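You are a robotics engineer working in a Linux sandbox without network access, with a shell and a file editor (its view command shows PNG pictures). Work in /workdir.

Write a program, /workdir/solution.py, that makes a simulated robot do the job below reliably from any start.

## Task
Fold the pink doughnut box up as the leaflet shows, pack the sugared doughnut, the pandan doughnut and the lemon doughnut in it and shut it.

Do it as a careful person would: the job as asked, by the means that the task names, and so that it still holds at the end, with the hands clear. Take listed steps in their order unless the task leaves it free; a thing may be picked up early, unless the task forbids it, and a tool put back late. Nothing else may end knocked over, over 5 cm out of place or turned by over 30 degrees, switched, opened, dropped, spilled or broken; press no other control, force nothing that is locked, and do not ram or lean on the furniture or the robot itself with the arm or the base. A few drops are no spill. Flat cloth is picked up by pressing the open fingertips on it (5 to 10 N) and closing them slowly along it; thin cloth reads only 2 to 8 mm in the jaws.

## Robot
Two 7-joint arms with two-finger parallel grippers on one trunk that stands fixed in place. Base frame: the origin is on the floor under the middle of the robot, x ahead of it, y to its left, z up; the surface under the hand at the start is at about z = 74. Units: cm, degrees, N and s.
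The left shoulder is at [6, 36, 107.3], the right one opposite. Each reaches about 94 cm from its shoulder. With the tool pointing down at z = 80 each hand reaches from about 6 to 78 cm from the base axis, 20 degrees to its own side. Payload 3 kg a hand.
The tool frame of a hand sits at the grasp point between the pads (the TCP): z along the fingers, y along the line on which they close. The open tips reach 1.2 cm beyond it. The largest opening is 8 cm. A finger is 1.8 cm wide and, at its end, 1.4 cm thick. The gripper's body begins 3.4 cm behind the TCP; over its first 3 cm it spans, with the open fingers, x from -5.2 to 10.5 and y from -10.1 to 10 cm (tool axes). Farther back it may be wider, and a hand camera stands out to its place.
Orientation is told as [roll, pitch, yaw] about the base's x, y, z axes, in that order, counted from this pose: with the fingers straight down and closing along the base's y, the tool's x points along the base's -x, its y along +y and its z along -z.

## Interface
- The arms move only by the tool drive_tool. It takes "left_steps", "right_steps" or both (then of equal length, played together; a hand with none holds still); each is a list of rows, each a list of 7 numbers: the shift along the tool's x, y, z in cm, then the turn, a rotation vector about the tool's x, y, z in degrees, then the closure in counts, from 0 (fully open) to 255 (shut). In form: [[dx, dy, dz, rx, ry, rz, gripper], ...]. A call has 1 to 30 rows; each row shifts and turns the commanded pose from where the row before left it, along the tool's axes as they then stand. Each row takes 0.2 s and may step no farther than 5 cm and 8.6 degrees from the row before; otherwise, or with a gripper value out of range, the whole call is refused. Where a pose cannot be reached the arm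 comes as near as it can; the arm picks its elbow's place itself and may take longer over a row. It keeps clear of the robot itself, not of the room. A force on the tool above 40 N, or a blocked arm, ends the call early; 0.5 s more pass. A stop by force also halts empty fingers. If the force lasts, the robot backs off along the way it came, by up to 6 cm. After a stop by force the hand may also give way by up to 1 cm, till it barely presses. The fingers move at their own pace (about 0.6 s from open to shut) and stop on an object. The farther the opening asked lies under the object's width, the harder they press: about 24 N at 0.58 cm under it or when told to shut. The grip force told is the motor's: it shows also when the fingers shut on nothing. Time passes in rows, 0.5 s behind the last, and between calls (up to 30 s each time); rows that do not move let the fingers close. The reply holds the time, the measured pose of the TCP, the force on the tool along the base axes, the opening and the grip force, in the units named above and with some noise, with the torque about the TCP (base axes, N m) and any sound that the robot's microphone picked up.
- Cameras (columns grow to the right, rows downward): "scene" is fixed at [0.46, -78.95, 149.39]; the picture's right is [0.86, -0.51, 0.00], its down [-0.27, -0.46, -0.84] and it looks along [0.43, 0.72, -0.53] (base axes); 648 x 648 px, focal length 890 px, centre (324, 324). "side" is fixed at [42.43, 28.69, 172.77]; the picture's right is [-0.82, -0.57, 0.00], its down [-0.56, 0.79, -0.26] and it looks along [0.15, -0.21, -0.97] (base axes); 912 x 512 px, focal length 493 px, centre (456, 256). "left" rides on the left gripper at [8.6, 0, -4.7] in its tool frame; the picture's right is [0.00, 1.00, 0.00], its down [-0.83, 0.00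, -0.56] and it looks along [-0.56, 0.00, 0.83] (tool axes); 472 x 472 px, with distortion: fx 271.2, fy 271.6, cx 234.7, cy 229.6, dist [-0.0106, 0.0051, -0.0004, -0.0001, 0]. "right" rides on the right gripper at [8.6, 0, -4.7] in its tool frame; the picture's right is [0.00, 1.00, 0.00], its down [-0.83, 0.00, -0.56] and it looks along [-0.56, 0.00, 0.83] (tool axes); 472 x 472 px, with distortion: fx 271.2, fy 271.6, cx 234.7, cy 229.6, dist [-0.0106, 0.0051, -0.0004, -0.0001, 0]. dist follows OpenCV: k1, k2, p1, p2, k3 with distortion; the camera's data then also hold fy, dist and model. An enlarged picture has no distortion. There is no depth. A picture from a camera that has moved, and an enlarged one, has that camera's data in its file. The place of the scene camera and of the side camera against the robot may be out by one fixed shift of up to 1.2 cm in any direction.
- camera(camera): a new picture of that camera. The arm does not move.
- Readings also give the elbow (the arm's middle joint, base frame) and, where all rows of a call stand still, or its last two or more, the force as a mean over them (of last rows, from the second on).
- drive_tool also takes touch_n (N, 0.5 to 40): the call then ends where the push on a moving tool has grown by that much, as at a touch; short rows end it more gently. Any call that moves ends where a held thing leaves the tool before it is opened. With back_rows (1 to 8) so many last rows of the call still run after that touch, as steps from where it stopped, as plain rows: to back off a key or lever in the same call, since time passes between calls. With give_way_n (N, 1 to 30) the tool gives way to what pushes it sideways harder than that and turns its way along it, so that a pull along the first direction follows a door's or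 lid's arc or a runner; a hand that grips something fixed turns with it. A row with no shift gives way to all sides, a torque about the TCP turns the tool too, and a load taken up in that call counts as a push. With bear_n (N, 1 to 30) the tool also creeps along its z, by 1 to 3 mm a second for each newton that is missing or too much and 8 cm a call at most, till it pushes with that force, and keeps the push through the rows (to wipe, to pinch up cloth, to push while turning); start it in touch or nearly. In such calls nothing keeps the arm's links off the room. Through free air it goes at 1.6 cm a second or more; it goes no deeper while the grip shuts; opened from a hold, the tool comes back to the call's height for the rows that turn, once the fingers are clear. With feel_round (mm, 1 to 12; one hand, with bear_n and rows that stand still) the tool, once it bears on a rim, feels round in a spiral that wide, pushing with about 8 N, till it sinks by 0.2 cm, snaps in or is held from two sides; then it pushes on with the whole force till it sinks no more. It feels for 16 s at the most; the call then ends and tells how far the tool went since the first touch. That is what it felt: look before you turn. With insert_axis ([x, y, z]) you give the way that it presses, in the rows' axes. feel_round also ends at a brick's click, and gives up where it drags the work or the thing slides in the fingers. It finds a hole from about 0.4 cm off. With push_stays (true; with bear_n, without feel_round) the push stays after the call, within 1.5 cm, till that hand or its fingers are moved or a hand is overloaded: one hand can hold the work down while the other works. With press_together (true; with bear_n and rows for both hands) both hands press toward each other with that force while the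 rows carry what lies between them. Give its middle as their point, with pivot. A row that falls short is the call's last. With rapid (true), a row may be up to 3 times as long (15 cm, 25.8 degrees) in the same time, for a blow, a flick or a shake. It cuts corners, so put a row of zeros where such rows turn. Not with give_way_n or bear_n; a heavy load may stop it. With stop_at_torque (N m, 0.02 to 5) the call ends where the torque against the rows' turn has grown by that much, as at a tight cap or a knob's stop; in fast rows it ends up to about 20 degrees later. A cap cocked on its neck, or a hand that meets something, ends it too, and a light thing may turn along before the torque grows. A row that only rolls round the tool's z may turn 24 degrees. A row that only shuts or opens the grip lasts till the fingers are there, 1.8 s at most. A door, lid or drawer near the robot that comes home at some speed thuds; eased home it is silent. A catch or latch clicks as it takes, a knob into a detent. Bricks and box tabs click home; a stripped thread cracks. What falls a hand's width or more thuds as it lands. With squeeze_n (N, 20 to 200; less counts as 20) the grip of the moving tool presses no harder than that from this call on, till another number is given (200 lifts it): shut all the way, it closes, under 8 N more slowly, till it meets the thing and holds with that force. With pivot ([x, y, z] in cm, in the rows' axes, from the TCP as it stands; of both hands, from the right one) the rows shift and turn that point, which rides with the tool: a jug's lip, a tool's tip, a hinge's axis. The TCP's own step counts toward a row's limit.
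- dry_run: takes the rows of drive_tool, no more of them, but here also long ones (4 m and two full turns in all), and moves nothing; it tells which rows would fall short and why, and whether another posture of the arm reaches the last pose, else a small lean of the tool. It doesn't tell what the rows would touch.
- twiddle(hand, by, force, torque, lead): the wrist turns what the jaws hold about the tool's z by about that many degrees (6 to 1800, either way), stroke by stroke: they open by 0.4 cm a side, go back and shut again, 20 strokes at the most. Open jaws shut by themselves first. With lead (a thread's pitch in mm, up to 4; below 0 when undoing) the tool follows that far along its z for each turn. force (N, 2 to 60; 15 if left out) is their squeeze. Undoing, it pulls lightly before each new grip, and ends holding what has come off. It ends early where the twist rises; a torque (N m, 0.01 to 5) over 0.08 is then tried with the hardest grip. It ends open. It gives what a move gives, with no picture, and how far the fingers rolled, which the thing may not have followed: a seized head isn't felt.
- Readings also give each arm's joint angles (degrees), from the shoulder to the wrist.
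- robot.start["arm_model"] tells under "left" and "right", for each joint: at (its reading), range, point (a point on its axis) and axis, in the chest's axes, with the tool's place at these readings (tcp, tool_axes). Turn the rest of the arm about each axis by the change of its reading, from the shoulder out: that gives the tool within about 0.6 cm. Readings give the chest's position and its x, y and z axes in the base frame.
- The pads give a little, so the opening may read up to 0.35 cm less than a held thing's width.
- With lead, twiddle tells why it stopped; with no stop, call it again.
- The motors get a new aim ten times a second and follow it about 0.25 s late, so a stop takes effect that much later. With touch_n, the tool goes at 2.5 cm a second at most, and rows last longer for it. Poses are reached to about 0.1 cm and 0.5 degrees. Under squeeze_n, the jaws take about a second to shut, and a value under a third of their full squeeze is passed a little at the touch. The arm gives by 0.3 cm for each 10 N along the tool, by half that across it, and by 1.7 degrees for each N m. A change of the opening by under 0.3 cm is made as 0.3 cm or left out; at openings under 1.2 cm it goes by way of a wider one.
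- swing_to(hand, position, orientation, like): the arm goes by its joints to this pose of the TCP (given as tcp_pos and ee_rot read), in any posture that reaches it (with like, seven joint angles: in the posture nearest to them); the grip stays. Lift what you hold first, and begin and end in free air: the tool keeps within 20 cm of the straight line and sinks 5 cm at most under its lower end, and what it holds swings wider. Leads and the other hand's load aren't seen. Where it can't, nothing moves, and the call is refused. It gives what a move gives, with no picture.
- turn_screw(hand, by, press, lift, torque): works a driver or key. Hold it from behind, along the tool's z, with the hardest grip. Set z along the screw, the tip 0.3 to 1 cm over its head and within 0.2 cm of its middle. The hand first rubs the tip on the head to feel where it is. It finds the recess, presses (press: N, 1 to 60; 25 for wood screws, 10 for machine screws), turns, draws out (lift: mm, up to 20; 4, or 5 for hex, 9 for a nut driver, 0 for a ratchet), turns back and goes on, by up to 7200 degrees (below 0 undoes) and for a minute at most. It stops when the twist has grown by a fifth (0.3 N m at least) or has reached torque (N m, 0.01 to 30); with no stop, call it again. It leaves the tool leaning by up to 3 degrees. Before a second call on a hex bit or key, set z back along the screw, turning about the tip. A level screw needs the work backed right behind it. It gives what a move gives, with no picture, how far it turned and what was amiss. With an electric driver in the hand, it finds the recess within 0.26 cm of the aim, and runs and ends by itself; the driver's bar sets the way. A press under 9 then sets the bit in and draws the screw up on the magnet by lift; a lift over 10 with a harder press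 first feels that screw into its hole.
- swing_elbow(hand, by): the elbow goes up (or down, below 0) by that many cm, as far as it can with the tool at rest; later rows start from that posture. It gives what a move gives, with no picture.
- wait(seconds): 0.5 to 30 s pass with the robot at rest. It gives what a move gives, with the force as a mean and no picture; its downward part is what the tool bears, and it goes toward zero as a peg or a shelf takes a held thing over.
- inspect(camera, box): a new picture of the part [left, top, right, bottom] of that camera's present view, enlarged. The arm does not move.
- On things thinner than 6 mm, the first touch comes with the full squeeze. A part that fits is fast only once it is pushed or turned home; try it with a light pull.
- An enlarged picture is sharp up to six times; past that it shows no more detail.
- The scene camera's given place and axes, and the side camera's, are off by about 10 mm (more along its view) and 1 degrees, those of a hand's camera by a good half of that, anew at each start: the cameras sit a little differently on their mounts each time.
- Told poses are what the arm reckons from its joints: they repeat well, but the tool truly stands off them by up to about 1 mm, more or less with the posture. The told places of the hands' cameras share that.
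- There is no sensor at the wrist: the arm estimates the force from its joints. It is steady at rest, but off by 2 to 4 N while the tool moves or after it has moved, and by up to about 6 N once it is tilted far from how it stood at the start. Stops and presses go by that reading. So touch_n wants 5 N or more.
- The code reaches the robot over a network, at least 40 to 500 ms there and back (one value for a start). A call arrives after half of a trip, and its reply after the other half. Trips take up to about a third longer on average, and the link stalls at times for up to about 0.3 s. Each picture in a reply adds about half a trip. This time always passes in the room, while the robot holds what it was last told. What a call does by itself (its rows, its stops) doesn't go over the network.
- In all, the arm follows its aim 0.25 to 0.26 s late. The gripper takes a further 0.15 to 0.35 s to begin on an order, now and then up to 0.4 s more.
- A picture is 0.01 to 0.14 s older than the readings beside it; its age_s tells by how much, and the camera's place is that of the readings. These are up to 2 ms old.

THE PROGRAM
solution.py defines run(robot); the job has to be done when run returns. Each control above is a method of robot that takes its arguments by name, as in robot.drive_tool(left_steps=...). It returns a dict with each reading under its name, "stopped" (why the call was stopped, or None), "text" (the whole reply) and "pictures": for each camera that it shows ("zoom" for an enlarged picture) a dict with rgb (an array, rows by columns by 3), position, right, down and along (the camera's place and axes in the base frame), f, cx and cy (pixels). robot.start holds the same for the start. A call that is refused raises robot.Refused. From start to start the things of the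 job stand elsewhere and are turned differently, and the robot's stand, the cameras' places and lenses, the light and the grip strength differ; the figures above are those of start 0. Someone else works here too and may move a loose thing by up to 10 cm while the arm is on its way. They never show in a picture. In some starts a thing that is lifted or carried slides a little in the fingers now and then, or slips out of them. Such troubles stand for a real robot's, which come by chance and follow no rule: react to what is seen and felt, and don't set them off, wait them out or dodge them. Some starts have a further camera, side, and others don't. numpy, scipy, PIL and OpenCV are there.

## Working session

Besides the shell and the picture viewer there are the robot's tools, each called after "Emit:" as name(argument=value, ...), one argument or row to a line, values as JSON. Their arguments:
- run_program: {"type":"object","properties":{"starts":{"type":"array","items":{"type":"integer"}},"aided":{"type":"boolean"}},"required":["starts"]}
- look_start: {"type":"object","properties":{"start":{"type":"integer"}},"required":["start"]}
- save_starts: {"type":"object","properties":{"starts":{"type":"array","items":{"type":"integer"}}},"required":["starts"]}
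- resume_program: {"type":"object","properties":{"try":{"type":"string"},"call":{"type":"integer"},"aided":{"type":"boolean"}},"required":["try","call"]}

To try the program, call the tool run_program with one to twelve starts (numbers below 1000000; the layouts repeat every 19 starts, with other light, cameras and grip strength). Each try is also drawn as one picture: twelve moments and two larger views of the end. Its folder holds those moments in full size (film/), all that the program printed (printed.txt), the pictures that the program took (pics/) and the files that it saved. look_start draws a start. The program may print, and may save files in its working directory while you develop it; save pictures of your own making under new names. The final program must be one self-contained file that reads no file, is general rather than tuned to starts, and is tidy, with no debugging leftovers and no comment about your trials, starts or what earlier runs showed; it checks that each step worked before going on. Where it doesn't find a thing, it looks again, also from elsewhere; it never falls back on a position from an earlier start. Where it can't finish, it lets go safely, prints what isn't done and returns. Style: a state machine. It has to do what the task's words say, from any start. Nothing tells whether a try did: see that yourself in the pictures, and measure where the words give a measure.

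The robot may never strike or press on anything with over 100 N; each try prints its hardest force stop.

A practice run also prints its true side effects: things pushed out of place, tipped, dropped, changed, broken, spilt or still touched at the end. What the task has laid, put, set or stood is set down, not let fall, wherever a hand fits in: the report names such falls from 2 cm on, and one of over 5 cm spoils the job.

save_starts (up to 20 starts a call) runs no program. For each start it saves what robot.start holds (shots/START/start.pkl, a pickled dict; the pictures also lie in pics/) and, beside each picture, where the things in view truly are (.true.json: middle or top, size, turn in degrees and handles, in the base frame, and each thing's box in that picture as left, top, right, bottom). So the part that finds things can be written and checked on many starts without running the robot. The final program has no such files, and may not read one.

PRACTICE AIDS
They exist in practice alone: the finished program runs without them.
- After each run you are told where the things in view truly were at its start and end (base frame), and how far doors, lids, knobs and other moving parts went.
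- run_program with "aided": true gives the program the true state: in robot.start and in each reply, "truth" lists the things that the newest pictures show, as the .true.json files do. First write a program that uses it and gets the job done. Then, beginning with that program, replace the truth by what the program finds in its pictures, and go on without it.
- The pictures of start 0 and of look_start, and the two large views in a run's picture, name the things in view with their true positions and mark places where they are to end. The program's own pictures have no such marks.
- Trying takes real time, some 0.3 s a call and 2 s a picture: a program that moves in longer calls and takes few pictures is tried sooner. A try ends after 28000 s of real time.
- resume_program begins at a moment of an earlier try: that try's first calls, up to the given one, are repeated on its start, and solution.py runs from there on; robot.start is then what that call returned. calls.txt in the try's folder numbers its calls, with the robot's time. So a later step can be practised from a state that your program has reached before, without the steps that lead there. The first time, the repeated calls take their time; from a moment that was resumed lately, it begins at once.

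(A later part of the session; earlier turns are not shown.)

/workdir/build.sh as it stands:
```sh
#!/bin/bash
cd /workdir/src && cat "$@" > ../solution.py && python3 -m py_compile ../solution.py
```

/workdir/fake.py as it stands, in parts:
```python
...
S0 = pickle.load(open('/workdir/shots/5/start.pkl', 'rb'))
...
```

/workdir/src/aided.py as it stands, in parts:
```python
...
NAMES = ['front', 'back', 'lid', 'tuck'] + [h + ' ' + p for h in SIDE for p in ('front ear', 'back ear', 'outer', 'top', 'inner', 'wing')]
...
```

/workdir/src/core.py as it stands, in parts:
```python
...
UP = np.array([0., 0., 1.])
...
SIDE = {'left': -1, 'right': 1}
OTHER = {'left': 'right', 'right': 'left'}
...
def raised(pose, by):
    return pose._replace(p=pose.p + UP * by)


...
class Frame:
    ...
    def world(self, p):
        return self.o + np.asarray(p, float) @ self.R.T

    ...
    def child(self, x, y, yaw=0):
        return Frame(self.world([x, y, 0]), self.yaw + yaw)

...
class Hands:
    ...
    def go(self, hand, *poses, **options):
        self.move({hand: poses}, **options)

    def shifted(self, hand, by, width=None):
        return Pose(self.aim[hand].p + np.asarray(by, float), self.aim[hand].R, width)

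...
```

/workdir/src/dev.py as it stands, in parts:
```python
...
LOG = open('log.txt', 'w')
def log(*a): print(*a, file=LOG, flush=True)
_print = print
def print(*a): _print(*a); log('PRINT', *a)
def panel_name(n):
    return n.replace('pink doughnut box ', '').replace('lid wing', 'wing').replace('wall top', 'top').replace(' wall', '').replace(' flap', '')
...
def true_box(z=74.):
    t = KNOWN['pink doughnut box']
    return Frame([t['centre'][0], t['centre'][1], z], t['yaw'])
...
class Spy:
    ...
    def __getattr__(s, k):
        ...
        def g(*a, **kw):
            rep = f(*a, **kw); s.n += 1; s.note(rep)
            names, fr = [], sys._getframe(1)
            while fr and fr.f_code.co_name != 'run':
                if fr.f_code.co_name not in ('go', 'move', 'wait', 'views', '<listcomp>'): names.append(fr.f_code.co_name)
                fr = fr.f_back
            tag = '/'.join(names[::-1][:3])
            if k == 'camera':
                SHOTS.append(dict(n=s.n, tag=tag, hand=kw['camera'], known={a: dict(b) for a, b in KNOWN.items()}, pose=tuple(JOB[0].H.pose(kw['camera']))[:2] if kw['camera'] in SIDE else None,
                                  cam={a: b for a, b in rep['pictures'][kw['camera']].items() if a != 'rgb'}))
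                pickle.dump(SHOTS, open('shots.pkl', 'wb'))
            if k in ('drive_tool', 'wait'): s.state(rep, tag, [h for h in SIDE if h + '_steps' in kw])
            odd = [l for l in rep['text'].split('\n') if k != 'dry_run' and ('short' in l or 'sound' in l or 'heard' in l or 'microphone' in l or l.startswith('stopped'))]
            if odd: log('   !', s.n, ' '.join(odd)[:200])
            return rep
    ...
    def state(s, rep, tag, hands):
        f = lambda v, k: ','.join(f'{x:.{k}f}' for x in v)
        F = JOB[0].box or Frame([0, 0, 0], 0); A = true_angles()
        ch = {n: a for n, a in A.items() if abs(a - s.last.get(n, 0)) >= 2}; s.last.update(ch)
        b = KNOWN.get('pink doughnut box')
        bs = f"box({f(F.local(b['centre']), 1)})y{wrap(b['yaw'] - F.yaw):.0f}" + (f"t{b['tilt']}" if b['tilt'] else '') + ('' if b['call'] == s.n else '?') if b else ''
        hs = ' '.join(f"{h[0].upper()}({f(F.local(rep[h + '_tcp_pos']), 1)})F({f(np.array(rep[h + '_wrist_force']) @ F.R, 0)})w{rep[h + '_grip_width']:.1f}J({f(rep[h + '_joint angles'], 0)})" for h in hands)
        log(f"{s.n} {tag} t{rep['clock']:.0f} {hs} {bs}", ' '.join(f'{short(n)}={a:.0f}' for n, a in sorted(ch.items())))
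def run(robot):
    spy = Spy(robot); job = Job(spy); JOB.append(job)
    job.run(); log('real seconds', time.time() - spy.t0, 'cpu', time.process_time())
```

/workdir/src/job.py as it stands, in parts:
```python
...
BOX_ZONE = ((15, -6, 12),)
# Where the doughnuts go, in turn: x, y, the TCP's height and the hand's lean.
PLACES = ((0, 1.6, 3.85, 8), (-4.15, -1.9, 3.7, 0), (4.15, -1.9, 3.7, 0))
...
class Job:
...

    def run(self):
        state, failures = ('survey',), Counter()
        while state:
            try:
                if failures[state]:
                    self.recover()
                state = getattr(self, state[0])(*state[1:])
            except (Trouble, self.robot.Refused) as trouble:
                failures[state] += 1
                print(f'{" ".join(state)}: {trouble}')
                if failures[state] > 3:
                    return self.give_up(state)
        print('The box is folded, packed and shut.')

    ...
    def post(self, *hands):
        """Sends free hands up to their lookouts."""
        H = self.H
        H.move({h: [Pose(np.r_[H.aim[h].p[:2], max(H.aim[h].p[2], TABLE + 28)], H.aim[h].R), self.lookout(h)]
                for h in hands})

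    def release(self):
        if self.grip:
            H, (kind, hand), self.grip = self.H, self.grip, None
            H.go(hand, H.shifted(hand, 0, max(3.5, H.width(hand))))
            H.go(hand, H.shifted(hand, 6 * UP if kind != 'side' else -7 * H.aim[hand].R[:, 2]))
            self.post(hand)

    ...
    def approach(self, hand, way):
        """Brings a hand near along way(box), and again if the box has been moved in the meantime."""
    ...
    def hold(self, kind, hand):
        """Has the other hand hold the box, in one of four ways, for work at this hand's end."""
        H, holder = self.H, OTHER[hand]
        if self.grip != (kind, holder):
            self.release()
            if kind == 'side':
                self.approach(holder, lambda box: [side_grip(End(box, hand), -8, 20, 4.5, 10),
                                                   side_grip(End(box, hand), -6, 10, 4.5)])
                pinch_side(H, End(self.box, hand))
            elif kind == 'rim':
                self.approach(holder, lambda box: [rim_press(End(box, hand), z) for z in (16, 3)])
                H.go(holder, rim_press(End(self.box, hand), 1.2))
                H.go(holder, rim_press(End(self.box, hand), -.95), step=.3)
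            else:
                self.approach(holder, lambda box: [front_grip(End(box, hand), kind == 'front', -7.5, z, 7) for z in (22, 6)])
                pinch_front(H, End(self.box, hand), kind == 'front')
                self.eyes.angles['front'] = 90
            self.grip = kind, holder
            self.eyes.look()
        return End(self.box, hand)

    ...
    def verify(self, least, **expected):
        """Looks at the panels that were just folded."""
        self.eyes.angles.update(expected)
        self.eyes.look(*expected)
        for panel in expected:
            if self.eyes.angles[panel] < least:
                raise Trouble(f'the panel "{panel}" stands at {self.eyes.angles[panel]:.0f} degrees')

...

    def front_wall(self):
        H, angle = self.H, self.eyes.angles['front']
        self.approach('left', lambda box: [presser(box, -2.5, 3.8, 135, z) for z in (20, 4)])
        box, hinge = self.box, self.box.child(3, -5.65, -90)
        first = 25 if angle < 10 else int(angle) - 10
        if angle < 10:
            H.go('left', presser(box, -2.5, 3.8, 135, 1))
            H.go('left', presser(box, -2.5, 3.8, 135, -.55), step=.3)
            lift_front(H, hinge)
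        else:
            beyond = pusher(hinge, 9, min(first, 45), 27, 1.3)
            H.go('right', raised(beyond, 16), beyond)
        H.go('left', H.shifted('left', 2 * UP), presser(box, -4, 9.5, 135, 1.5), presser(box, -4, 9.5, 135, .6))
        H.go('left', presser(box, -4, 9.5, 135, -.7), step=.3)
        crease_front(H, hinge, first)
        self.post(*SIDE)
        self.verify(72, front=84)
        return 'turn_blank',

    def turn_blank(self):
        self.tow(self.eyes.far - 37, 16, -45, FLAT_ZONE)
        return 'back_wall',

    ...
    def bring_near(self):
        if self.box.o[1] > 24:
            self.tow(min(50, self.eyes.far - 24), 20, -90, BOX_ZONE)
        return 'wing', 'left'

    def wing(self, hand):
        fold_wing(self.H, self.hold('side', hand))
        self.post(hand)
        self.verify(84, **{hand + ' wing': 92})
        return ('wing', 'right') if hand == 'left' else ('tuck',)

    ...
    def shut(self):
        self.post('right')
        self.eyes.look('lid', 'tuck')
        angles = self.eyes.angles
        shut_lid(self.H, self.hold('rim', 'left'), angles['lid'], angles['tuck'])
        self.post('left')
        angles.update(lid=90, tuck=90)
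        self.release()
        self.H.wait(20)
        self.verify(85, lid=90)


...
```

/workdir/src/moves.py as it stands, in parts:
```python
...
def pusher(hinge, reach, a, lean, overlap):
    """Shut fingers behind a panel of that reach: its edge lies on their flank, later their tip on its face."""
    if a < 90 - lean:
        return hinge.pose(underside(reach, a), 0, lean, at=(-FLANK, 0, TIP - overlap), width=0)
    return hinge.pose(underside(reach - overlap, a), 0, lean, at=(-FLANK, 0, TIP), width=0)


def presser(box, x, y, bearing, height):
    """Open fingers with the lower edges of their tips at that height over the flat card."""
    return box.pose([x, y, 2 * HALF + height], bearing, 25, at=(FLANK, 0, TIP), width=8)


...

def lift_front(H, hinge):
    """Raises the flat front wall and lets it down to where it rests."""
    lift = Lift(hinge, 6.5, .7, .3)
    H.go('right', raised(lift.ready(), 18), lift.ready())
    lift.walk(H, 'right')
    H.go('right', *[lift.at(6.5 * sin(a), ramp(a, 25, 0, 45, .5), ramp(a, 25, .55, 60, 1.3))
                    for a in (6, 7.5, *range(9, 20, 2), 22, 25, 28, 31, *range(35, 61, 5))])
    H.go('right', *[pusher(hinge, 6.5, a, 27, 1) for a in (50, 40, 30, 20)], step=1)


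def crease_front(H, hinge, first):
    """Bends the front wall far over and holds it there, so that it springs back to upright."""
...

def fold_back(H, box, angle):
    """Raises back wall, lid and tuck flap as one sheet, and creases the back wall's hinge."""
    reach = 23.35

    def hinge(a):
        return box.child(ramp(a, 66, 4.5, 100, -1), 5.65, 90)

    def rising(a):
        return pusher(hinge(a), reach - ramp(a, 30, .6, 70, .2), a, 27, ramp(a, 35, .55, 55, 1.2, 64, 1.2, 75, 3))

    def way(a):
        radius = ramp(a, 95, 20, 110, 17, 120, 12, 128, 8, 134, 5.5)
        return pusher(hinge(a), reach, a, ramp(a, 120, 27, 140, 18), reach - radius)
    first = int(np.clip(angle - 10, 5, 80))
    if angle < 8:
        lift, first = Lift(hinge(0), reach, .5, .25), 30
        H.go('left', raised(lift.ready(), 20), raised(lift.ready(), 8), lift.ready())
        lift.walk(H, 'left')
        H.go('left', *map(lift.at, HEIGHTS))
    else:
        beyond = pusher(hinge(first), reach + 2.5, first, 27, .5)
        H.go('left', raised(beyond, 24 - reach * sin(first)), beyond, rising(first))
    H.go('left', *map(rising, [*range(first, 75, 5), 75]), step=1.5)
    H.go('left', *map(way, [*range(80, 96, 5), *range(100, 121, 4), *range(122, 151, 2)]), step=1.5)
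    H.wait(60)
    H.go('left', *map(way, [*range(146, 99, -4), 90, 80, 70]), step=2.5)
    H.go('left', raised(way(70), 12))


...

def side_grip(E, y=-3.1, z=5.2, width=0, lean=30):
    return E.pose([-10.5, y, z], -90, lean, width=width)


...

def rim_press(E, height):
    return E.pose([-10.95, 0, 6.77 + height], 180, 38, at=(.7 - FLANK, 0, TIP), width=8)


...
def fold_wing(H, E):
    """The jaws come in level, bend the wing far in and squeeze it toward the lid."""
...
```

```bash
cd /workdir/src; python3 - <<'EOF'
s=open('moves.py').read()
a=s.index('def lift_front'); b=s.index('def fold_back(')
t=s[a:b].replace("(H, hinge","(H, hand, hinge").replace("'right'","hand")
s=s[:a]+t+s[b:]
open('moves.py','w').write(s)
s=open('job.py').read()
a=s.index('    def front_wall'); b=s.index('    def turn_blank')
s=s[:a]+'''    def front_wall(self):
        H, angle = self.H, self.eyes.angles['front']
        hand = 'right' if np.hypot(*(self.box.world([0, -20, 0])[:2] - RIGHT_SHOULDER)) < 78 else 'left'
        holder, k, bearing = OTHER[hand], SIDE[hand], 90 + 45 * SIDE[hand]
        self.approach(holder, lambda box: [presser(box, -2.5 * k, 3.8, bearing, z) for z in (20, 4)])
        box, hinge = self.box, self.box.child(3 * k, -5.65, -90)
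        first = 25 if angle < 10 else int(angle) - 10
        if angle < 10:
            H.go(holder, presser(box, -2.5 * k, 3.8, bearing, 1))
            H.go(holder, presser(box, -2.5 * k, 3.8, bearing, -.55), step=.3)
            lift_front(H, hand, hinge)
        else:
            beyond = pusher(hinge, 9, min(first, 45), 27, 1.3)
            H.go(hand, raised(beyond, 16), beyond)
        H.go(holder, H.shifted(holder, 2 * UP), *[presser(box, -4 * k, 9.5, bearing, z) for z in (1.5, .6)])
        H.go(holder, presser(box, -4 * k, 9.5, bearing, -.7), step=.3)
        crease_front(H, hand, hinge, first)
        self.post(*SIDE)
        self.verify(72, front=84)
        return 'turn_blank',

'''+s[b:]
s=s.replace("# Where the doughnuts go","RIGHT_SHOULDER = (6, -36)\n# Where the doughnuts go")
s=s.replace("self.hold('side'","self.hold('rim'")
s=s.replace("""        state, failures = ('survey',), Counter()""","""        failures = Counter()""").replace("def run(self):","def run(self, state=('survey',)):")
open('job.py','w').write(s)
s=open('dev.py').read()
s=s.replace("    job.run(); log(","    job.run(*START(job)); log(")+"def START(job): return ()\n"
open('dev.py','w').write(s)
EOF
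cat > exp.py <<'EOF'
def START(job):
    e = job.eyes; e.box = true_box(); e.far = 78
    e.angles.update({n: 90 for n in NAMES if n not in ('lid', 'tuck', 'left wing', 'right wing')})
    e.doughnuts = np.array([[41.5, -21.7, 76.3], [47.8, -15.5, 76.3], [54.1, -9.4, 76.3]])
    job.grip = 'front', 'left'; job.H.closure['left'] = 255
    job.post('right')
    return ('bring_near',),
EOF
cd ..; python3 /tmp/t5.py "(0,9,4,11)"; ./build.sh core.py aided.py moves.py job.py dev.py exp.py; sed -n 150,154p runs/049_start5/calls.txt
```

```text
0 [51. 20.] to ['[38. 13.]', '[45. 20.]']
9 [50. 20.] to ['[44. 20.]', '[45. 26.]', '[48. 19.]']
4 [48.5 20. ] to ['[31. 25.]', '[43. 20.]', '[43. 27.]']
11 [50. 26.] to ['[41. 28.]', '[44. 26.]', '[45. 37.]']
150 606.9 s drive_tool
151 608.3 s wait
152 610.5 s drive_tool
153 612.4 s drive_tool
154 614.7 s drive_tool
```

Emit:
resume_program(
  try="049_start5",
  call=152,
  aided=true,
)

```text
start 5: the program crashed; ended at 615 s after 1 calls; force stops 0; side effects: donut box front is still touched; picture: runs/060_start5/film.png
truly, at the start (base frame, cm): pink doughnut box middle [43.1, 25.9, 74.1], turned -90.0 degrees; sugared doughnut middle [41.5, -21.7, 76.3], turned -46.0 degrees; pink doughnut box inside top [43.5, 25.9, 74.3], turned -90.0 degrees; pandan doughnut middle [47.8, -15.5, 76.3], turned -46.0 degrees; lemon doughnut middle [54.1, -9.4, 76.3], turned -46.0 degrees; pink doughnut box front wall middle [34.2, 25.8, 74.1], turned to 0.0 degrees (shut 90.0, open 0.0); pink doughnut box back wall middle [52.0, 25.9, 74.1], turned to -0.0 degrees (shut 90.0, open 0.0); pink doughnut box left outer wall middle [43.0, 40.0, 74.1], turned to -0.0 degrees (shut 90.0, open 0.0); serving board middle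 [47.8, -15.5, 74.6], turned -46.0 degrees; pink doughnut box left front ear middle [34.3, 38.8, 74.1], turned to -0.0 degrees (shut 90.0, open 0.0); pink doughnut box left back ear middle [51.8, 38.9, 74.1], turned to 0.0 degrees (shut 90.0, open 0.0); pink doughnut box left wall top middle [43.0, 43.5, 74.1], turned to 0.0 degrees (shut 90.0, open 0.0); pink doughnut box right outer wall middle [43.2, 11.8, 74.1], turned to -0.0 degrees (shut 90.0, open 0.0); pink doughnut box left inner wall middle [43.0, 47.1, 74.1], turned to 0.0 degrees (shut 90.0, open 0.0); pink doughnut box right front ear middle [34.4, 12.8, 74.1], turned to -0.0 degrees (shut 90.0, open 0.0); pink doughnut box lid middle [60.7, 25.9, 74.1], turned to -0.0 degrees (shut 90.0, open 0.0)
truly, at the end (base frame, cm): pink doughnut box middle [51.2, 24.8, 74.2], turned -90.0 degrees; sugared doughnut middle [41.5, -21.7, 76.3], turned -46.0 degrees; pink doughnut box inside top [51.6, 24.8, 74.3], turned -90.0 degrees; pandan doughnut middle [47.8, -15.5, 76.3], turned -46.0 degrees; lemon doughnut middle [54.1, -9.4, 76.3], turned -46.0 degrees; pink doughnut box left front ear middle [48.1, 35.3, 77.3], turned to 89.5 degrees (shut 90.0, open 0.0); pink doughnut box front wall middle [45.5, 24.8, 77.4], turned to 89.9 degrees (shut 90.0, open 0.0); pink doughnut box left inner wall middle [51.2, 35.0, 77.5], turned to 91.4 degrees (shut 90.0, open 0.0); pink doughnut box left wall top middle [51.2, 35.3, 80.7], turned to 88.0 degrees (shut 90.0, open 0.0); pink doughnut box left outer wall middle [51.2, 35.7, 77.4], turned to 89.6 degrees (shut 90.0, open 0.0); pink doughnut box left back ear middle [54.4, 35.3, 77.3], turned to 89.5 degrees (shut 90.0, open 0.0); pink doughnut box back wall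 middle [56.9, 24.8, 77.4], turned to 89.3 degrees (shut 90.0, open 0.0); pink doughnut box lid middle [56.9, 24.8, 86.2], turned to 0.5 degrees (shut 90.0, open 0.0); pink doughnut box left lid wing middle [57.0, 36.9, 86.2], turned to 0.1 degrees (shut 90.0, open 0.0); pink doughnut box right inner wall middle [51.1, 14.7, 77.5], turned to 96.9 degrees (shut 90.0, open 0.0); pink doughnut box right wall top middle [51.1, 14.3, 80.7], turned to 82.4 degrees (shut 90.0, open 0.0)
truly, parts that move: pink doughnut box front wall turns from 90 (shut) to 0 (open) degrees: 0 at the start, 0 to 90.2 on the way, 89.9 at the end; pink doughnut box back wall turns from 90 (shut) to 0 (open) degrees: -0 at the start, -0 to 89.3 on the way, 89.3 at the end; pink doughnut box left outer wall turns from 90 (shut) to 0 (open) degrees: -0 at the start, -0 to 89.6 on the way, 89.6 at the end; pink doughnut box left front ear turns from 90 (shut) to 0 (open) degrees: -0 at the start, -0 to 89.5 on the way, 89.5 at the end; pink doughnut box left back ear turns from 90 (shut) to 0 (open) degrees: 0 at the start, 0 to 89.5 on the way, 89.5 at the end; pink doughnut box left wall top turns from 90 (shut) to 0 (open) degrees: 0 at the start, 0 to 88.1 on the way, 88 at the end; pink doughnut box right outer wall turns from 90 (shut) to 0 (open) degrees: -0 at the start, -0 to 90.4 on the way, 90.4 at the end; pink doughnut box left inner wall turns from 90 (shut) to 0 (open) degrees: 0 at the start, 0 to 91.4 on the way, 91.4 at the end
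Traceback (most recent call last):
  File "solution.py", line 864, in run
    job.run(*START(job)); log('real seconds', time.time() - spy.t0, 'cpu', time.process_time())
             ~~~~~^^^^^
  File "solution.py", line 871, in START
    job.post('right')
    ~~~~~~~~^^^^^^^^^
  File "solution.py", line 580, in post
    H.move({h: [Pose(np.r_[H.aim[h].p[:2], max(H.aim[h].p[2], TABLE + 28)], H.aim[h].R), self.lookout(h)]
    ~~~~~~^^^^^^^^^^^^^^^^^^^^^^^^^^^^^^^^^^^^^^^^^^^^^^^^^^^^^^^^^^^^^^^^^^^^^^^^^^^^^^^^^^^^^^^^^^^^^^^
  File "solution.py", line 145, in move
    self.reply = self.robot.drive_tool(**{h + '_steps': r for h, r in rows.items()}, **options)
                 ~~~~~~~~~~~~~~~~~~~~~^^^^^^^^^^^^^^^^^^^^^^^^^^^^^^^^^^^^^^^^^^^^^^^^^^^^^^^^^
  File "solution.py", line 849, in g
    if k in ('drive_tool', 'wait'): s.state(rep, tag, [h for h in SIDE if h + '_steps' in kw])
                                    ~~~~~~~^^^^^^^^^^^^^^^^^^^^^^^^^^^^^^^^^^^^^^^^^^^^^^^^^^^
  File "solution.py", line 861, in state
    log(f"{s.n} {tag} t{rep['clock']:.0f} {hs} {bs}", ' '.join(f'{short(n)}={a:.0f}' for n, a in sorted(ch.items())))
    ~~~^^^^^^^^^^^^^^^^^^^^^^^^^^^^^^^^^^^^^^^^^^^^^^^^^^^^^^^^^^^^^^^^^^^^^^^^^^^^^^^^^^^^^^^^^^^^^^^^^^^^^^^^^^^^^^
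  File "solution.py", line 820, in log
    def log(*a): print(*a, file=LOG, flush=True)
                 ~~~~~^^^^^^^^^^^^^^^^^^^^^^^^^^
TypeError: print() got an unexpected keyword argument 'file'
```

```bash
cd /workdir; ./lg 190 | grep -v "/post\|grip_dough\|release"
```

```text
(no output)
```

```bash
cd /workdir; python3 - <<'EOF'
s=open('src/dev.py').read()
s=s.replace("def log(*a): print(*a, file=LOG, flush=True)\n_print = print\n","_print = print\ndef log(*a): _print(*a, file=LOG, flush=True)\n")
open('src/dev.py','w').write(s)
EOF
cat > /tmp/smoke.py <<'EOF'
import sys,os,runpy; sys.path.insert(0,'/workdir'); os.chdir('/tmp')
from fake import *
class F2(Fake):
    def reply(s):
        r=super().reply()
        for h in ('left','right'):
            if s.w[h]==0: r[h+'_grip_width']=.6
        r['text']='click'; r['truth']=[dict(name='pink doughnut box',centre=[50,20,74.1],yaw=-90,tilt=0)]; return r
    def camera(s,camera): return dict(text='',pictures={camera:S0['pictures'][camera]})
runpy.run_path('/workdir/solution.py')['run'](F2())
EOF
./build.sh core.py aided.py moves.py job.py dev.py exp.py; python3 /tmp/smoke.py; tail -2 /tmp/log.txt
```

```text
The box is folded, packed and shut.
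PRINT The box is folded, packed and shut.
real seconds 0.9071433544158936 cpu 1.620432425
```

Emit:
resume_program(
  try="049_start5",
  call=152,
  aided=true,
)

```text
start 5: the program ran to its end; ended at 711 s after 56 calls; force stops 2, the hardest at 40 N; side effects: none; picture: runs/061_start5/film.png
truly, at the start (base frame, cm): pink doughnut box middle [43.1, 25.9, 74.1], turned -90.0 degrees; sugared doughnut middle [41.5, -21.7, 76.3], turned -46.0 degrees; pink doughnut box inside top [43.5, 25.9, 74.3], turned -90.0 degrees; pandan doughnut middle [47.8, -15.5, 76.3], turned -46.0 degrees; lemon doughnut middle [54.1, -9.4, 76.3], turned -46.0 degrees; pink doughnut box front wall middle [34.2, 25.8, 74.1], turned to 0.0 degrees (shut 90.0, open 0.0); pink doughnut box back wall middle [52.0, 25.9, 74.1], turned to -0.0 degrees (shut 90.0, open 0.0); pink doughnut box left outer wall middle [43.0, 40.0, 74.1], turned to -0.0 degrees (shut 90.0, open 0.0); serving board middle [47.8, -15.5, 74.6], turned -46.0 degrees; pink doughnut box left front ear middle [34.3, 38.8, 74.1], turned to -0.0 degrees (shut 90.0, open 0.0); pink doughnut box left back ear middle [51.8, 38.9, 74.1], turned to 0.0 degrees (shut 90.0, open 0.0); pink doughnut box left wall top middle [43.0, 43.5, 74.1], turned to 0.0 degrees (shut 90.0, open 0.0); pink doughnut box right outer wall middle [43.2, 11.8, 74.1], turned to -0.0 degrees (shut 90.0, open 0.0); pink doughnut box left inner wall middle [43.0, 47.1, 74.1], turned to 0.0 degrees (shut 90.0, open 0.0); pink doughnut box right front ear middle [34.4, 12.8, 74.1], turned to -0.0 degrees (shut 90.0, open 0.0); pink doughnut box lid middle [60.7, 25.9, 74.1], turned to -0.0 degrees (shut 90.0, open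 0.0)
truly, at the end (base frame, cm): pink doughnut box middle [44.4, 45.1, 74.1], turned -65.0 degrees; sugared doughnut middle [41.5, -21.7, 76.3], turned -46.0 degrees; pink doughnut box inside top [44.7, 45.2, 74.3], turned -65.0 degrees; pandan doughnut middle [47.8, -15.5, 76.3], turned -46.0 degrees; lemon doughnut middle [54.1, -9.4, 76.3], turned -46.0 degrees; pink doughnut box tuck flap middle [49.9, 47.6, 94.5], turned to 0.5 degrees (shut 90.0, open 0.0); pink doughnut box left lid wing middle [44.6, 58.5, 86.2], turned to 0.1 degrees (shut 90.0, open 0.0); pink doughnut box right lid wing middle [54.9, 36.6, 86.2], turned to -1.5 degrees (shut 90.0, open 0.0); pink doughnut box lid middle [49.7, 47.5, 86.1], turned to -1.0 degrees (shut 90.0, open 0.0); pink doughnut box left wall top middle [40.0, 54.6, 80.7], turned to 88.0 degrees (shut 90.0, open 0.0); pink doughnut box right wall top middle [48.8, 35.5, 80.7], turned to 82.5 degrees (shut 90.0, open 0.0); pink doughnut box left outer wall middle [39.8, 54.9, 77.4], turned to 89.6 degrees (shut 90.0, open 0.0); pink doughnut box left inner wall middle [40.1, 54.3, 77.5], turned to 91.4 degrees (shut 90.0, open 0.0); pink doughnut box right inner wall middle [48.7, 35.9, 77.5], turned to 96.9 degrees (shut 90.0, open 0.0); pink doughnut box right outer wall middle [49.0, 35.2, 77.4], turned to 89.6 degrees (shut 90.0, open 0.0); pink doughnut box front wall middle [39.3, 42.7, 77.4], turned to 90.2 degrees (shut 90.0, open 0.0)
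truly, parts that move: pink doughnut box front wall turns from 90 (shut) to 0 (open) degrees: 0 at the start, 0 to 90.2 on the way, 90.2 at the end; pink doughnut box back wall turns from 90 (shut) to 0 (open) degrees: -0 at the start, -0 to 89.4 on the way, 89.3 at the end; pink doughnut box left outer wall turns from 90 (shut) to 0 (open) degrees: -0 at the start, -0 to 89.6 on the way, 89.6 at the end; pink doughnut box left front ear turns from 90 (shut) to 0 (open) degrees: -0 at the start, -0 to 89.5 on the way, 89.5 at the end; pink doughnut box left back ear turns from 90 (shut) to 0 (open) degrees: 0 at the start, 0 to 89.5 on the way, 89.5 at the end; pink doughnut box left wall top turns from 90 (shut) to 0 (open) degrees: 0 at the start, 0 to 88 on the way, 88 at the end; pink doughnut box right outer wall turns from 90 (shut) to 0 (open) degrees: -0 at the start, -0 to 89.6 on the way, 89.6 at the end; pink doughnut box left inner wall turns from 90 (shut) to 0 (open) degrees: 0 at the start, 0 to 91.4 on the way, 91.4 at the end
wing left: a pose is out of reach
wing left: stopped in row 9 (right hand): the force on the tool passed its limit at 40 N (the readings are from after the stop); the commanded pose is now the measured one
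wing left: stopped in row 9 (right hand): the force on the tool passed its limit at 40 N (the readings are from after the stop); the commanded pose is now the measured one
wing left: a pose is out of reach
Not done: wing left and all that comes after it.
```

```bash
cd /workdir; ./lg 190 | grep -v "/post\|grip_dough\|release"
```

```text
2 bring_near/tow/hold t616 L(-5.5,-5.7,5.0)F(-3,-1,-1)w3.5J(18,15,-10,149,63,26,-142) box(-0.0,-0.1,0.1)y-1 
3 bring_near/tow/hold t618 L(-5.5,-5.7,10.8)F(-1,-1,-0)w3.5J(20,4,-13,154,47,29,-128) box(-0.0,-0.1,0.1)y-1 
4 bring_near/tow/hold t621 L(-15.9,-0.0,35.8)F(-2,-1,-0)w8.0J(5,-18,-10,133,-4,64,-93) box(-0.0,-0.1,0.1)y-1 
5 bring_near/tow/hold t624 L(0.1,-7.6,10.0)F(-2,-1,2)w7.0J(14,4,3,157,-1,19,-72) box(-0.0,-0.1,0.1)y-1 
8 bring_near/tow/hold t628 L(0.1,-5.8,4.0)F(-1,-2,1)w0.3J(13,17,2,152,-3,11,-73) box(0.0,-0.2,0.2)y0 LbackE=90 Linner=91 RbackE=90
9 bring_near/tow/hold t629 L(0.1,-5.8,4.0)F(-1,-2,1)w0.3J(13,17,2,152,-3,10,-73) box(0.0,-0.2,0.2)y0 
12 bring_near/tow t632 L(5.0,-6.7,4.0)F(-1,-2,1)w0.3J(20,18,2,152,-4,11,-65) box(4.8,-1.0,0.2)y1 
18 wing/hold/approach t641 R(11.9,0.1,10.6)F(1,-1,1)w8.0J(30,29,15,119,74,21,-117) box(-4.7,-0.2,2.2)y3t11 
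21 wing/hold/approach t645 R(15.9,-0.7,35.9)F(0,2,0)w8.0J(41,13,6,98,-2,70,-43) box(0.0,0.0,0.1)y0 LfrontE=90
22 wing/hold/approach t648 R(11.8,-0.0,10.5)F(-1,1,0)w8.0J(26,35,22,113,60,19,-107) box(-4.2,-0.7,1.5)y4t7 
25 wing/hold/approach t652 R(15.8,-2.0,35.9)F(1,-1,0)w8.0J(42,17,8,91,-3,72,-40) box(0.0,0.0,0.1)y0 
26 wing/hold/approach t654 R(11.9,-0.0,10.5)F(1,0,-0)w8.0J(25,40,26,107,48,19,-99) box(-4.7,-0.6,2.0)y4t10 
29 wing/hold/approach t658 R(15.6,-3.0,35.9)F(1,2,-1)w8.0J(44,23,10,83,-4,75,-36) box(0.0,0.0,0.1)y0 
30 wing/hold/approach t661 R(11.9,0.0,10.5)F(-1,0,1)w8.0J(26,46,28,99,36,22,-90) box(-4.2,-0.5,0.1)y4 
33 wing/hold/approach t665 R(15.4,-3.9,35.3)F(0,2,-0)w8.0J(47,27,10,78,-3,73,-35) box(0.0,0.0,0.1)y0 
   ! 33 right hand out of reach, approached as far as the arm can: row 9 (row 9: the arm would meet the other arm; short by 0.7 cm and 3.0 degrees)
PRINT wing left: a pose is out of reach
37 wing/hold/approach t671 R(11.9,0.0,10.6)F(1,-0,1)w8.0J(29,50,28,91,28,25,-85) box(-4.4,-0.5,2.3)y3t11 
40 wing/hold/approach t676 R(15.2,-5.2,36.0)F(0,-1,0)w8.0J(52,35,9,64,-5,81,-30) box(0.0,0.0,0.1)y0 
41 wing/hold/approach t678 R(11.9,0.0,10.6)F(0,-0,-0)w8.0J(33,56,28,81,22,30,-81) box(-4.2,-0.2,0.1)y2 
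44 wing/hold/approach t683 R(15.0,-5.6,36.0)F(-2,2,-1)w8.0J(55,43,10,51,-7,86,-27) box(0.0,0.0,0.1)y0 
45 wing/hold/approach t686 R(12.0,0.3,13.1)F(1,1,2)w8.0J(37,59,28,72,16,35,-75) box(0.2,0.3,0.3)y2t1 
   ! 45 stopped in row 9 (right hand): the force on the tool passed its limit at 40 N (the readings are from after the stop); the commanded pose is now the measured one
PRINT wing left: stopped in row 9 (right hand): the force on the tool passed its limit at 40 N (the readings are from after the stop); the commanded pose is now the measured one
46 recover/withdraw t687 R(12.0,0.3,13.1)F(1,2,0)w8.0J(37,59,28,71,16,35,-75) box(0.2,0.3,0.4)y2t1 
47 recover/withdraw t688 R(16.9,0.2,19.4)F(-0,-1,-1)w8.0J(29,48,31,82,18,37,-77) box(0.4,0.4,0.1)y2 
48 recover/withdraw t692 R(17.0,0.3,30.0)F(1,1,0)w8.0J(58,62,-7,26,7,92,54) box(0.4,0.4,0.1)y2 
52 wing/hold/approach t701 R(11.9,0.2,13.2)F(0,1,4)w8.0J(37,60,27,68,18,39,-80) box(0.2,0.4,0.3)y2t1 
   ! 52 stopped in row 9 (right hand): the force on the tool passed its limit at 40 N (the readings are from after the stop); the commanded pose is now the measured one
PRINT wing left: stopped in row 9 (right hand): the force on the tool passed its limit at 40 N (the readings are from after the stop); the commanded pose is now the measured one
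53 recover/withdraw t702 R(11.9,0.2,13.2)F(0,1,3)w8.0J(37,60,27,68,18,39,-80) box(0.2,0.4,0.3)y2t1 
54 recover/withdraw t703 R(17.0,0.3,19.5)F(-1,1,2)w8.0J(30,50,29,78,20,42,-81) box(0.2,0.4,0.1)y2 
55 recover/withdraw t707 R(16.9,0.2,29.4)F(1,-0,-1)w8.0J(58,64,-9,24,8,91,49) box(0.2,0.4,0.1)y2 
   ! 55 right hand out of reach, approached as far as the arm can: row 15 (row 15: the arm is stretched; short by 0.5 cm and 5.0 degrees)
PRINT wing left: a pose is out of reach
PRINT Not done: wing left and all that comes after it.
real seconds 135.33172607421875 cpu 0.845718641
```

```bash
cd /workdir/src; python3 - <<'EOF'
s=open('moves.py').read()
a=s.index('def side_grip'); b=s.index('def rim_press')
s=s[:a]+s[b:]
open('moves.py','w').write(s)
s=open('job.py').read()
a=s.index("            if kind == 'side':"); b=s.index("            elif kind == 'rim':")
s=s[:a]+s[b:].replace("elif kind == 'rim'","if kind == 'rim'",1)
s=s.replace("in one of four ways","in one of three ways")
s=s.replace("6 * UP if kind != 'side' else -7 * H.aim[hand].R[:, 2]","6 * UP")
s=s.replace("        return 'wing', 'left'\n","        return 'wing', 'right'\n")
s=s.replace("fold_wing(self.H, self.hold('rim', hand))","fold_wing(self.H, self.hold('front' if hand == 'right' else 'rim', hand))")
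s=s.replace("return ('wing', 'right') if hand == 'left' else ('tuck',)","return ('wing', 'left') if hand == 'right' else ('tuck',)")
open('job.py','w').write(s)
EOF
cd ..; ./build.sh core.py aided.py moves.py job.py dev.py exp.py; python3 /tmp/smoke.py
```

```text
The box is folded, packed and shut.
```

Emit:
resume_program(
  try="049_start5",
  call=152,
  aided=true,
)

```text
start 5: the program ran to its end; ended at 933 s after 159 calls; force stops 0; side effects: none; picture: runs/062_start5/film.png
truly, at the start (base frame, cm): pink doughnut box middle [43.1, 25.9, 74.1], turned -90.0 degrees; sugared doughnut middle [41.5, -21.7, 76.3], turned -46.0 degrees; pink doughnut box inside top [43.5, 25.9, 74.3], turned -90.0 degrees; pandan doughnut middle [47.8, -15.5, 76.3], turned -46.0 degrees; lemon doughnut middle [54.1, -9.4, 76.3], turned -46.0 degrees; pink doughnut box front wall middle [34.2, 25.8, 74.1], turned to 0.0 degrees (shut 90.0, open 0.0); pink doughnut box back wall middle [52.0, 25.9, 74.1], turned to -0.0 degrees (shut 90.0, open 0.0); pink doughnut box left outer wall middle [43.0, 40.0, 74.1], turned to -0.0 degrees (shut 90.0, open 0.0); serving board middle [47.8, -15.5, 74.6], turned -46.0 degrees; pink doughnut box left front ear middle [34.3, 38.8, 74.1], turned to -0.0 degrees (shut 90.0, open 0.0); pink doughnut box left back ear middle [51.8, 38.9, 74.1], turned to 0.0 degrees (shut 90.0, open 0.0); pink doughnut box left wall top middle [43.0, 43.5, 74.1], turned to 0.0 degrees (shut 90.0, open 0.0); pink doughnut box right outer wall middle [43.2, 11.8, 74.1], turned to -0.0 degrees (shut 90.0, open 0.0); pink doughnut box left inner wall middle [43.0, 47.1, 74.1], turned to 0.0 degrees (shut 90.0, open 0.0); pink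 doughnut box right front ear middle [34.4, 12.8, 74.1], turned to -0.0 degrees (shut 90.0, open 0.0); pink doughnut box lid middle [60.7, 25.9, 74.1], turned to -0.0 degrees (shut 90.0, open 0.0)
truly, at the end (base frame, cm): pink doughnut box middle [48.0, 21.0, 74.1], turned -83.0 degrees; sugared doughnut middle [49.4, 21.0, 75.4], turned -39.0 degrees; pink doughnut box inside top [48.4, 21.0, 74.3], turned -83.0 degrees; pandan doughnut middle [45.6, 24.8, 75.4], turned -36.0 degrees; lemon doughnut middle [46.6, 16.6, 75.4], turned -38.0 degrees; pink doughnut box tuck flap middle [56.1, 21.9, 92.8], turned to 66.9 degrees (shut 90.0, open 0.0); pink doughnut box lid middle [55.9, 21.9, 85.7], turned to -23.8 degrees (shut 90.0, open 0.0); pink doughnut box right lid wing middle [54.9, 12.2, 86.7], turned to 94.2 degrees (shut 90.0, open 0.0); pink doughnut box left lid wing middle [52.5, 31.2, 86.7], turned to 92.1 degrees (shut 90.0, open 0.0); pink doughnut box right wall top middle [49.3, 10.5, 80.7], turned to 82.6 degrees (shut 90.0, open 0.0); pink doughnut box left wall top middle [46.7, 31.4, 80.7], turned to 87.6 degrees (shut 90.0, open 0.0); pink doughnut box front wall middle [42.4, 20.3, 77.4], turned to 89.4 degrees (shut 90.0, open 0.0); pink doughnut box right front ear middle [46.2, 10.1, 77.3], turned to 89.5 degrees (shut 90.0, open 0.0); pink doughnut box right inner wall middle [49.3, 10.9, 77.5], turned to 96.7 degrees (shut 90.0, open 0.0); pink doughnut box left inner wall middle [46.8, 31.0, 77.5], turned to 91.7 degrees (shut 90.0, open 0.0); pink doughnut box back wall middle [53.7, 21.6, 77.4], turned to 89.8 degrees (shut 90.0, open 0.0)
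truly, parts that move: pink doughnut box front wall turns from 90 (shut) to 0 (open) degrees: 0 at the start, 0 to 90.4 on the way, 89.4 at the end; pink doughnut box back wall turns from 90 (shut) to 0 (open) degrees: -0 at the start, -0 to 90.2 on the way, 89.8 at the end; pink doughnut box left outer wall turns from 90 (shut) to 0 (open) degrees: -0 at the start, -0 to 90.4 on the way, 89.6 at the end; pink doughnut box left front ear turns from 90 (shut) to 0 (open) degrees: -0 at the start, -0 to 90 on the way, 89.5 at the end; pink doughnut box left back ear turns from 90 (shut) to 0 (open) degrees: 0 at the start, 0 to 90 on the way, 89.5 at the end; pink doughnut box left wall top turns from 90 (shut) to 0 (open) degrees: 0 at the start, 0 to 88 on the way, 87.6 at the end; pink doughnut box right outer wall turns from 90 (shut) to 0 (open) degrees: -0 at the start, -0 to 90.4 on the way, 89.6 at the end; pink doughnut box left inner wall turns from 90 (shut) to 0 (open) degrees: 0 at the start, 0 to 91.7 on the way, 91.7 at the end
shut: a pose is out of reach
shut: a pose is out of reach
shut: a pose is out of reach
shut: a pose is out of reach
The hands are not clear: a pose is out of reach
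Not done: shut and all that comes after it.
```

```bash
cd /workdir; ./lg 190 | grep -v "/post\|grip_dough\|release" | tail -n +8
```

```text
18 wing/hold/approach t642 L(-5.4,-7.6,10.4)F(-1,-1,0)w7.0J(33,2,-17,158,55,24,-125) box(0.0,0.0,0.1)y0 LfrontE=90
21 wing/hold/pinch_front t646 L(-5.3,-5.7,4.8)F(-3,-2,0)w0.3J(31,16,-14,150,71,24,-140) box(-0.1,0.0,0.2)y0 
22 wing/hold/pinch_front t648 L(-5.3,-5.7,4.8)F(-2,-4,10)w0.3J(31,16,-14,150,71,24,-140) box(-0.1,0.0,0.1)y0 
25 wing/fold_wing t656 R(20.8,10.6,13.4)F(2,-1,1)w2.0J(15,38,3,112,98,71,31) box(0.0,0.0,0.2)y0 
26 wing/fold_wing t658 R(14.6,10.6,12.5)F(1,2,0)w2.0J(18,42,6,106,102,66,31) box(0.0,0.0,0.2)y0 
27 wing/fold_wing t662 R(8.1,5.3,12.5)F(4,2,1)w1.6J(24,40,10,109,110,60,27) box(-0.1,0.1,0.2)y1 Rwing=157
28 wing/fold_wing t683  box(-0.1,0.1,0.2)y1 
29 wing/fold_wing t685 R(11.9,6.2,12.5)F(-0,1,-0)w6.5J(21,39,9,111,107,63,27) box(-0.1,0.1,0.2)y1 Rwing=94
30 wing/fold_wing t690 R(28.0,0.1,18.0)F(-1,1,-0)w6.5J(36,8,-3,132,0,39,32) box(-0.1,0.1,0.2)y1 
37 wing/hold/approach t704 R(11.8,0.0,10.6)F(1,1,3)w8.0J(26,30,19,119,69,20,-115) box(0.0,0.0,0.1)y0 
40 wing/hold t706 R(11.9,0.0,8.8)F(2,-0,1)w8.0J(27,32,18,118,72,20,-118) box(0.0,0.0,0.1)y0 
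41 wing/hold t708 R(11.8,0.1,7.6)F(2,-3,22)w8.0J(26,34,20,117,75,18,-122) box(0.0,0.0,0.2)y0 
44 wing/fold_wing t716 L(-20.8,10.4,13.2)F(-3,-3,-4)w2.0J(-19,41,-8,106,67,98,28) box(0.0,0.0,0.1)y0 
45 wing/fold_wing t719 L(-14.7,10.5,12.3)F(-3,-3,-3)w2.0J(-15,39,-5,111,71,93,28) box(0.0,0.0,0.1)y0 
46 wing/fold_wing t723 L(-8.0,5.1,12.2)F(-5,-3,-4)w1.7J(-10,32,-4,125,75,88,22) box(-0.1,-0.2,0.3)y1t1 Lwing=155 lid=-2
47 wing/fold_wing t744  box(-0.1,-0.2,0.4)y1t1 
48 wing/fold_wing t746 L(-11.8,6.1,12.3)F(-3,-2,-3)w6.5J(-13,34,-6,121,72,91,24) box(-0.2,-0.1,0.1)y1 Lwing=92
49 wing/fold_wing t750 L(-27.9,-0.1,17.8)F(-2,-0,0)w6.5J(-5,-2,-11,147,-1,35,-14) box(-0.2,-0.2,0.1)y1 
56 tuck/hold/approach t764 L(-11.8,-0.2,10.4)F(-2,-2,-0)w8.0J(25,13,-30,144,65,50,-147) box(0.0,0.0,0.1)y0 
59 tuck/hold t766 L(-11.8,-0.2,8.6)F(-3,-2,0)w8.0J(24,17,-28,142,68,50,-150) box(0.0,0.0,0.1)y0 
60 tuck/hold t769 L(-12.0,-0.1,7.3)F(-4,-7,23)w8.0J(23,19,-28,141,70,52,-152) box(0.0,0.1,0.2)y0 
63 tuck/fold_tuck t772 R(3.9,6.3,30.5)F(1,-2,-0)w7.0J(35,27,10,89,13,53,-55) box(0.0,0.0,0.1)y0 
64 tuck/fold_tuck t776 R(3.9,6.2,22.1)F(-0,-1,1)w0.3J(34,32,11,94,14,43,-58) box(0.0,0.0,0.2)y0 
65 tuck/fold_tuck t777  box(0.0,0.0,0.2)y0 
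66 tuck/fold_tuck t782 R(3.9,11.5,13.2)F(1,-3,-1)w0.3J(88,71,-52,103,12,-28,-32) box(0.5,-2.4,3.3)y2t33 lid=-25 tuck=123
67 tuck/fold_tuck t803  box(0.5,-2.3,3.3)y2t34 
68 tuck/fold_tuck t806 R(3.9,9.8,18.7)F(3,1,-0)w0.3J(63,38,-22,107,-12,-4,-37) box(0.5,-1.7,2.1)y2t19 lid=-18 tuck=76
69 tuck/fold_tuck t807 R(3.9,9.8,18.7)F(0,1,-0)w5.0J(63,38,-22,107,-12,-4,-37) box(0.7,-1.8,1.1)y2t10 lid=-23 tuck=72
70 tuck/fold_tuck t810 R(19.9,-1.9,32.0)F(-2,0,-2)w5.0J(75,3,-35,117,2,61,-8) box(1.1,-1.2,0.1)y3 tuck=67
77 pack t823 R(39.4,-18.2,26.2)F(-1,3,-1)w7.5J(50,-41,-24,164,-19,56,42) box(0.0,0.0,0.1)y0 
80 pack t826 R(39.9,-14.4,14.5)F(-2,-1,1)w7.5J(45,-14,-26,169,-29,18,46) box(0.0,0.0,0.1)y0 
83 pack t828 R(40.2,-10.3,7.5)F(-1,-2,-1)w7.5J(42,9,-20,162,-7,2,29) box(0.0,0.0,0.1)y0 
86 pack t831 R(40.2,-10.3,3.3)F(-0,1,1)w7.5J(35,18,-13,160,-5,-6,28) box(0.0,0.0,0.1)y0 
90 pack t837 R(40.3,-10.3,11.5)F(-1,1,-1)w5.2J(48,-1,-29,163,-19,11,37) box(0.0,0.0,0.1)y0 
91 pack t842 R(-0.0,-0.5,11.3)F(-0,0,1)w5.2J(63,39,-11,97,0,40,50) box(0.0,0.0,0.1)y0 
94 pack t846 R(0.1,1.6,3.7)F(0,-2,0)w5.2J(61,50,-10,91,3,35,48) box(0.0,0.0,0.1)y0 
95 pack t848 R(0.1,1.6,3.7)F(-0,-2,0)w5.8J(61,50,-10,91,3,35,48) box(0.0,0.0,0.1)y0 
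96 pack t850 R(0.0,-0.5,13.9)F(-1,0,-1)w7.5J(64,36,-12,98,1,42,49) box(0.0,0.0,0.1)y0 
97 pack t851 R(-0.0,-6.0,21.9)F(-0,-0,1)w8.0J(64,26,-9,100,4,55,48) box(0.0,0.0,0.1)y0 
100 pack t855 R(33.8,-11.5,26.1)F(-0,0,0)w7.5J(52,-22,-20,152,-10,50,39) box(0.0,0.0,0.1)y0 
103 pack t858 R(34.2,-7.6,14.5)F(-1,-1,1)w7.5J(52,1,-24,150,-0,29,28) box(0.0,0.0,0.1)y0 
106 pack t860 R(34.5,-3.6,7.4)F(-0,0,-1)w7.5J(50,18,-21,143,17,22,14) box(0.0,0.0,0.1)y0 
109 pack t863 R(34.6,-3.5,3.2)F(-0,-0,0)w7.5J(45,25,-15,141,22,16,10) box(0.0,0.0,0.1)y0 
   ! 111 stopped in row 3 (right hand): the held thing left the tool; the commanded pose is now the measured one
   ! 115 stopped in row 3 (right hand): the held thing left the tool; the commanded pose is now the measured one
   ! 119 stopped in row 2 (right hand): the held thing left the tool; the commanded pose is now the measured one
122 pack t882 R(34.5,-3.8,11.4)F(-0,-1,-0)w5.0J(51,11,-24,144,10,26,19) box(0.0,0.0,0.1)y0 
123 pack t886 R(-4.1,-1.9,11.4)F(1,-2,1)w5.1J(65,45,-12,85,11,51,45) box(0.0,0.0,0.1)y0 
126 pack t890 R(-4.2,-1.8,3.6)F(1,0,-0)w5.1J(64,53,-10,83,12,45,45) box(0.0,0.0,0.1)y0 
127 pack t891 R(-4.2,-1.8,3.6)F(1,0,-0)w5.8J(64,53,-10,83,12,45,45) box(0.0,0.0,0.1)y0 
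128 pack t894 R(-4.2,-1.9,13.9)F(-2,1,-1)w7.5J(66,43,-13,85,11,53,45) box(0.0,0.0,0.1)y0 
129 pack t895 R(-0.1,-6.0,21.9)F(-1,2,1)w8.0J(69,26,-14,101,8,54,47) box(0.0,0.0,0.1)y0 
132 pack t898 R(28.3,-4.9,25.9)F(2,1,-3)w7.5J(56,-7,-23,137,-3,49,36) box(0.0,0.0,0.1)y0 
135 pack t901 R(28.6,-1.0,14.4)F(1,-1,-2)w7.5J(58,13,-26,134,10,34,23) box(0.0,0.0,0.1)y0 
138 pack t904 R(28.9,3.1,7.3)F(-2,1,1)w7.5J(51,28,-20,126,19,29,16) box(0.0,0.0,0.1)y0 
141 pack t906 R(28.9,3.1,3.1)F(-0,-0,0)w7.5J(48,33,-17,125,22,25,14) box(0.0,0.0,0.1)y0 
145 pack t914 R(28.9,3.0,11.3)F(2,1,-1)w5.3J(54,22,-24,127,16,33,18) box(0.0,0.0,0.1)y0 
146 pack t917 R(4.1,-1.9,11.4)F(0,-1,1)w5.3J(67,36,-17,103,14,44,37) box(-1.8,-0.3,0.1)y2 
149 pack t921 R(4.2,-1.9,3.7)F(-1,0,1)w5.3J(65,46,-14,98,16,38,36) box(0.0,0.0,0.1)y0 
150 pack t923 R(4.2,-1.9,3.7)F(-1,0,1)w5.8J(65,46,-14,98,16,38,36) box(0.0,0.0,0.1)y0 
151 pack t925 R(4.2,-1.9,14.0)F(-1,-0,-2)w7.5J(68,35,-18,100,14,47,37) box(0.0,0.0,0.1)y0 
152 pack t926 R(0.0,-6.0,22.0)F(1,-2,-2)w8.0J(73,28,-18,98,10,56,44) box(0.0,0.0,0.1)y0 
   ! 155 right hand out of reach, approached as far as the arm can: row 2 (row 2: the arm would meet the other arm; short by 0.5 cm and 0.0 degrees)
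PRINT shut: a pose is out of reach
   ! 156 right hand out of reach, approached as far as the arm can: row 1 (row 1: the arm would meet the other arm; short by 0.5 cm and 0.0 degrees)
PRINT shut: a pose is out of reach
   ! 157 right hand out of reach, approached as far as the arm can: row 1 (row 1: the arm would meet the other arm; short by 0.6 cm and 0.0 degrees)
PRINT shut: a pose is out of reach
   ! 158 right hand out of reach, approached as far as the arm can: row 1 (row 1: the arm would meet the other arm; short by 0.6 cm and 0.0 degrees)
PRINT shut: a pose is out of reach
   ! 159 right hand out of reach, approached as far as the arm can: row 1 (row 1: the arm would meet the other arm; short by 0.6 cm and 0.0 degrees)
PRINT The hands are not clear: a pose is out of reach
PRINT Not done: shut and all that comes after it.
real seconds 584.8408379554749 cpu 2.081282108
```

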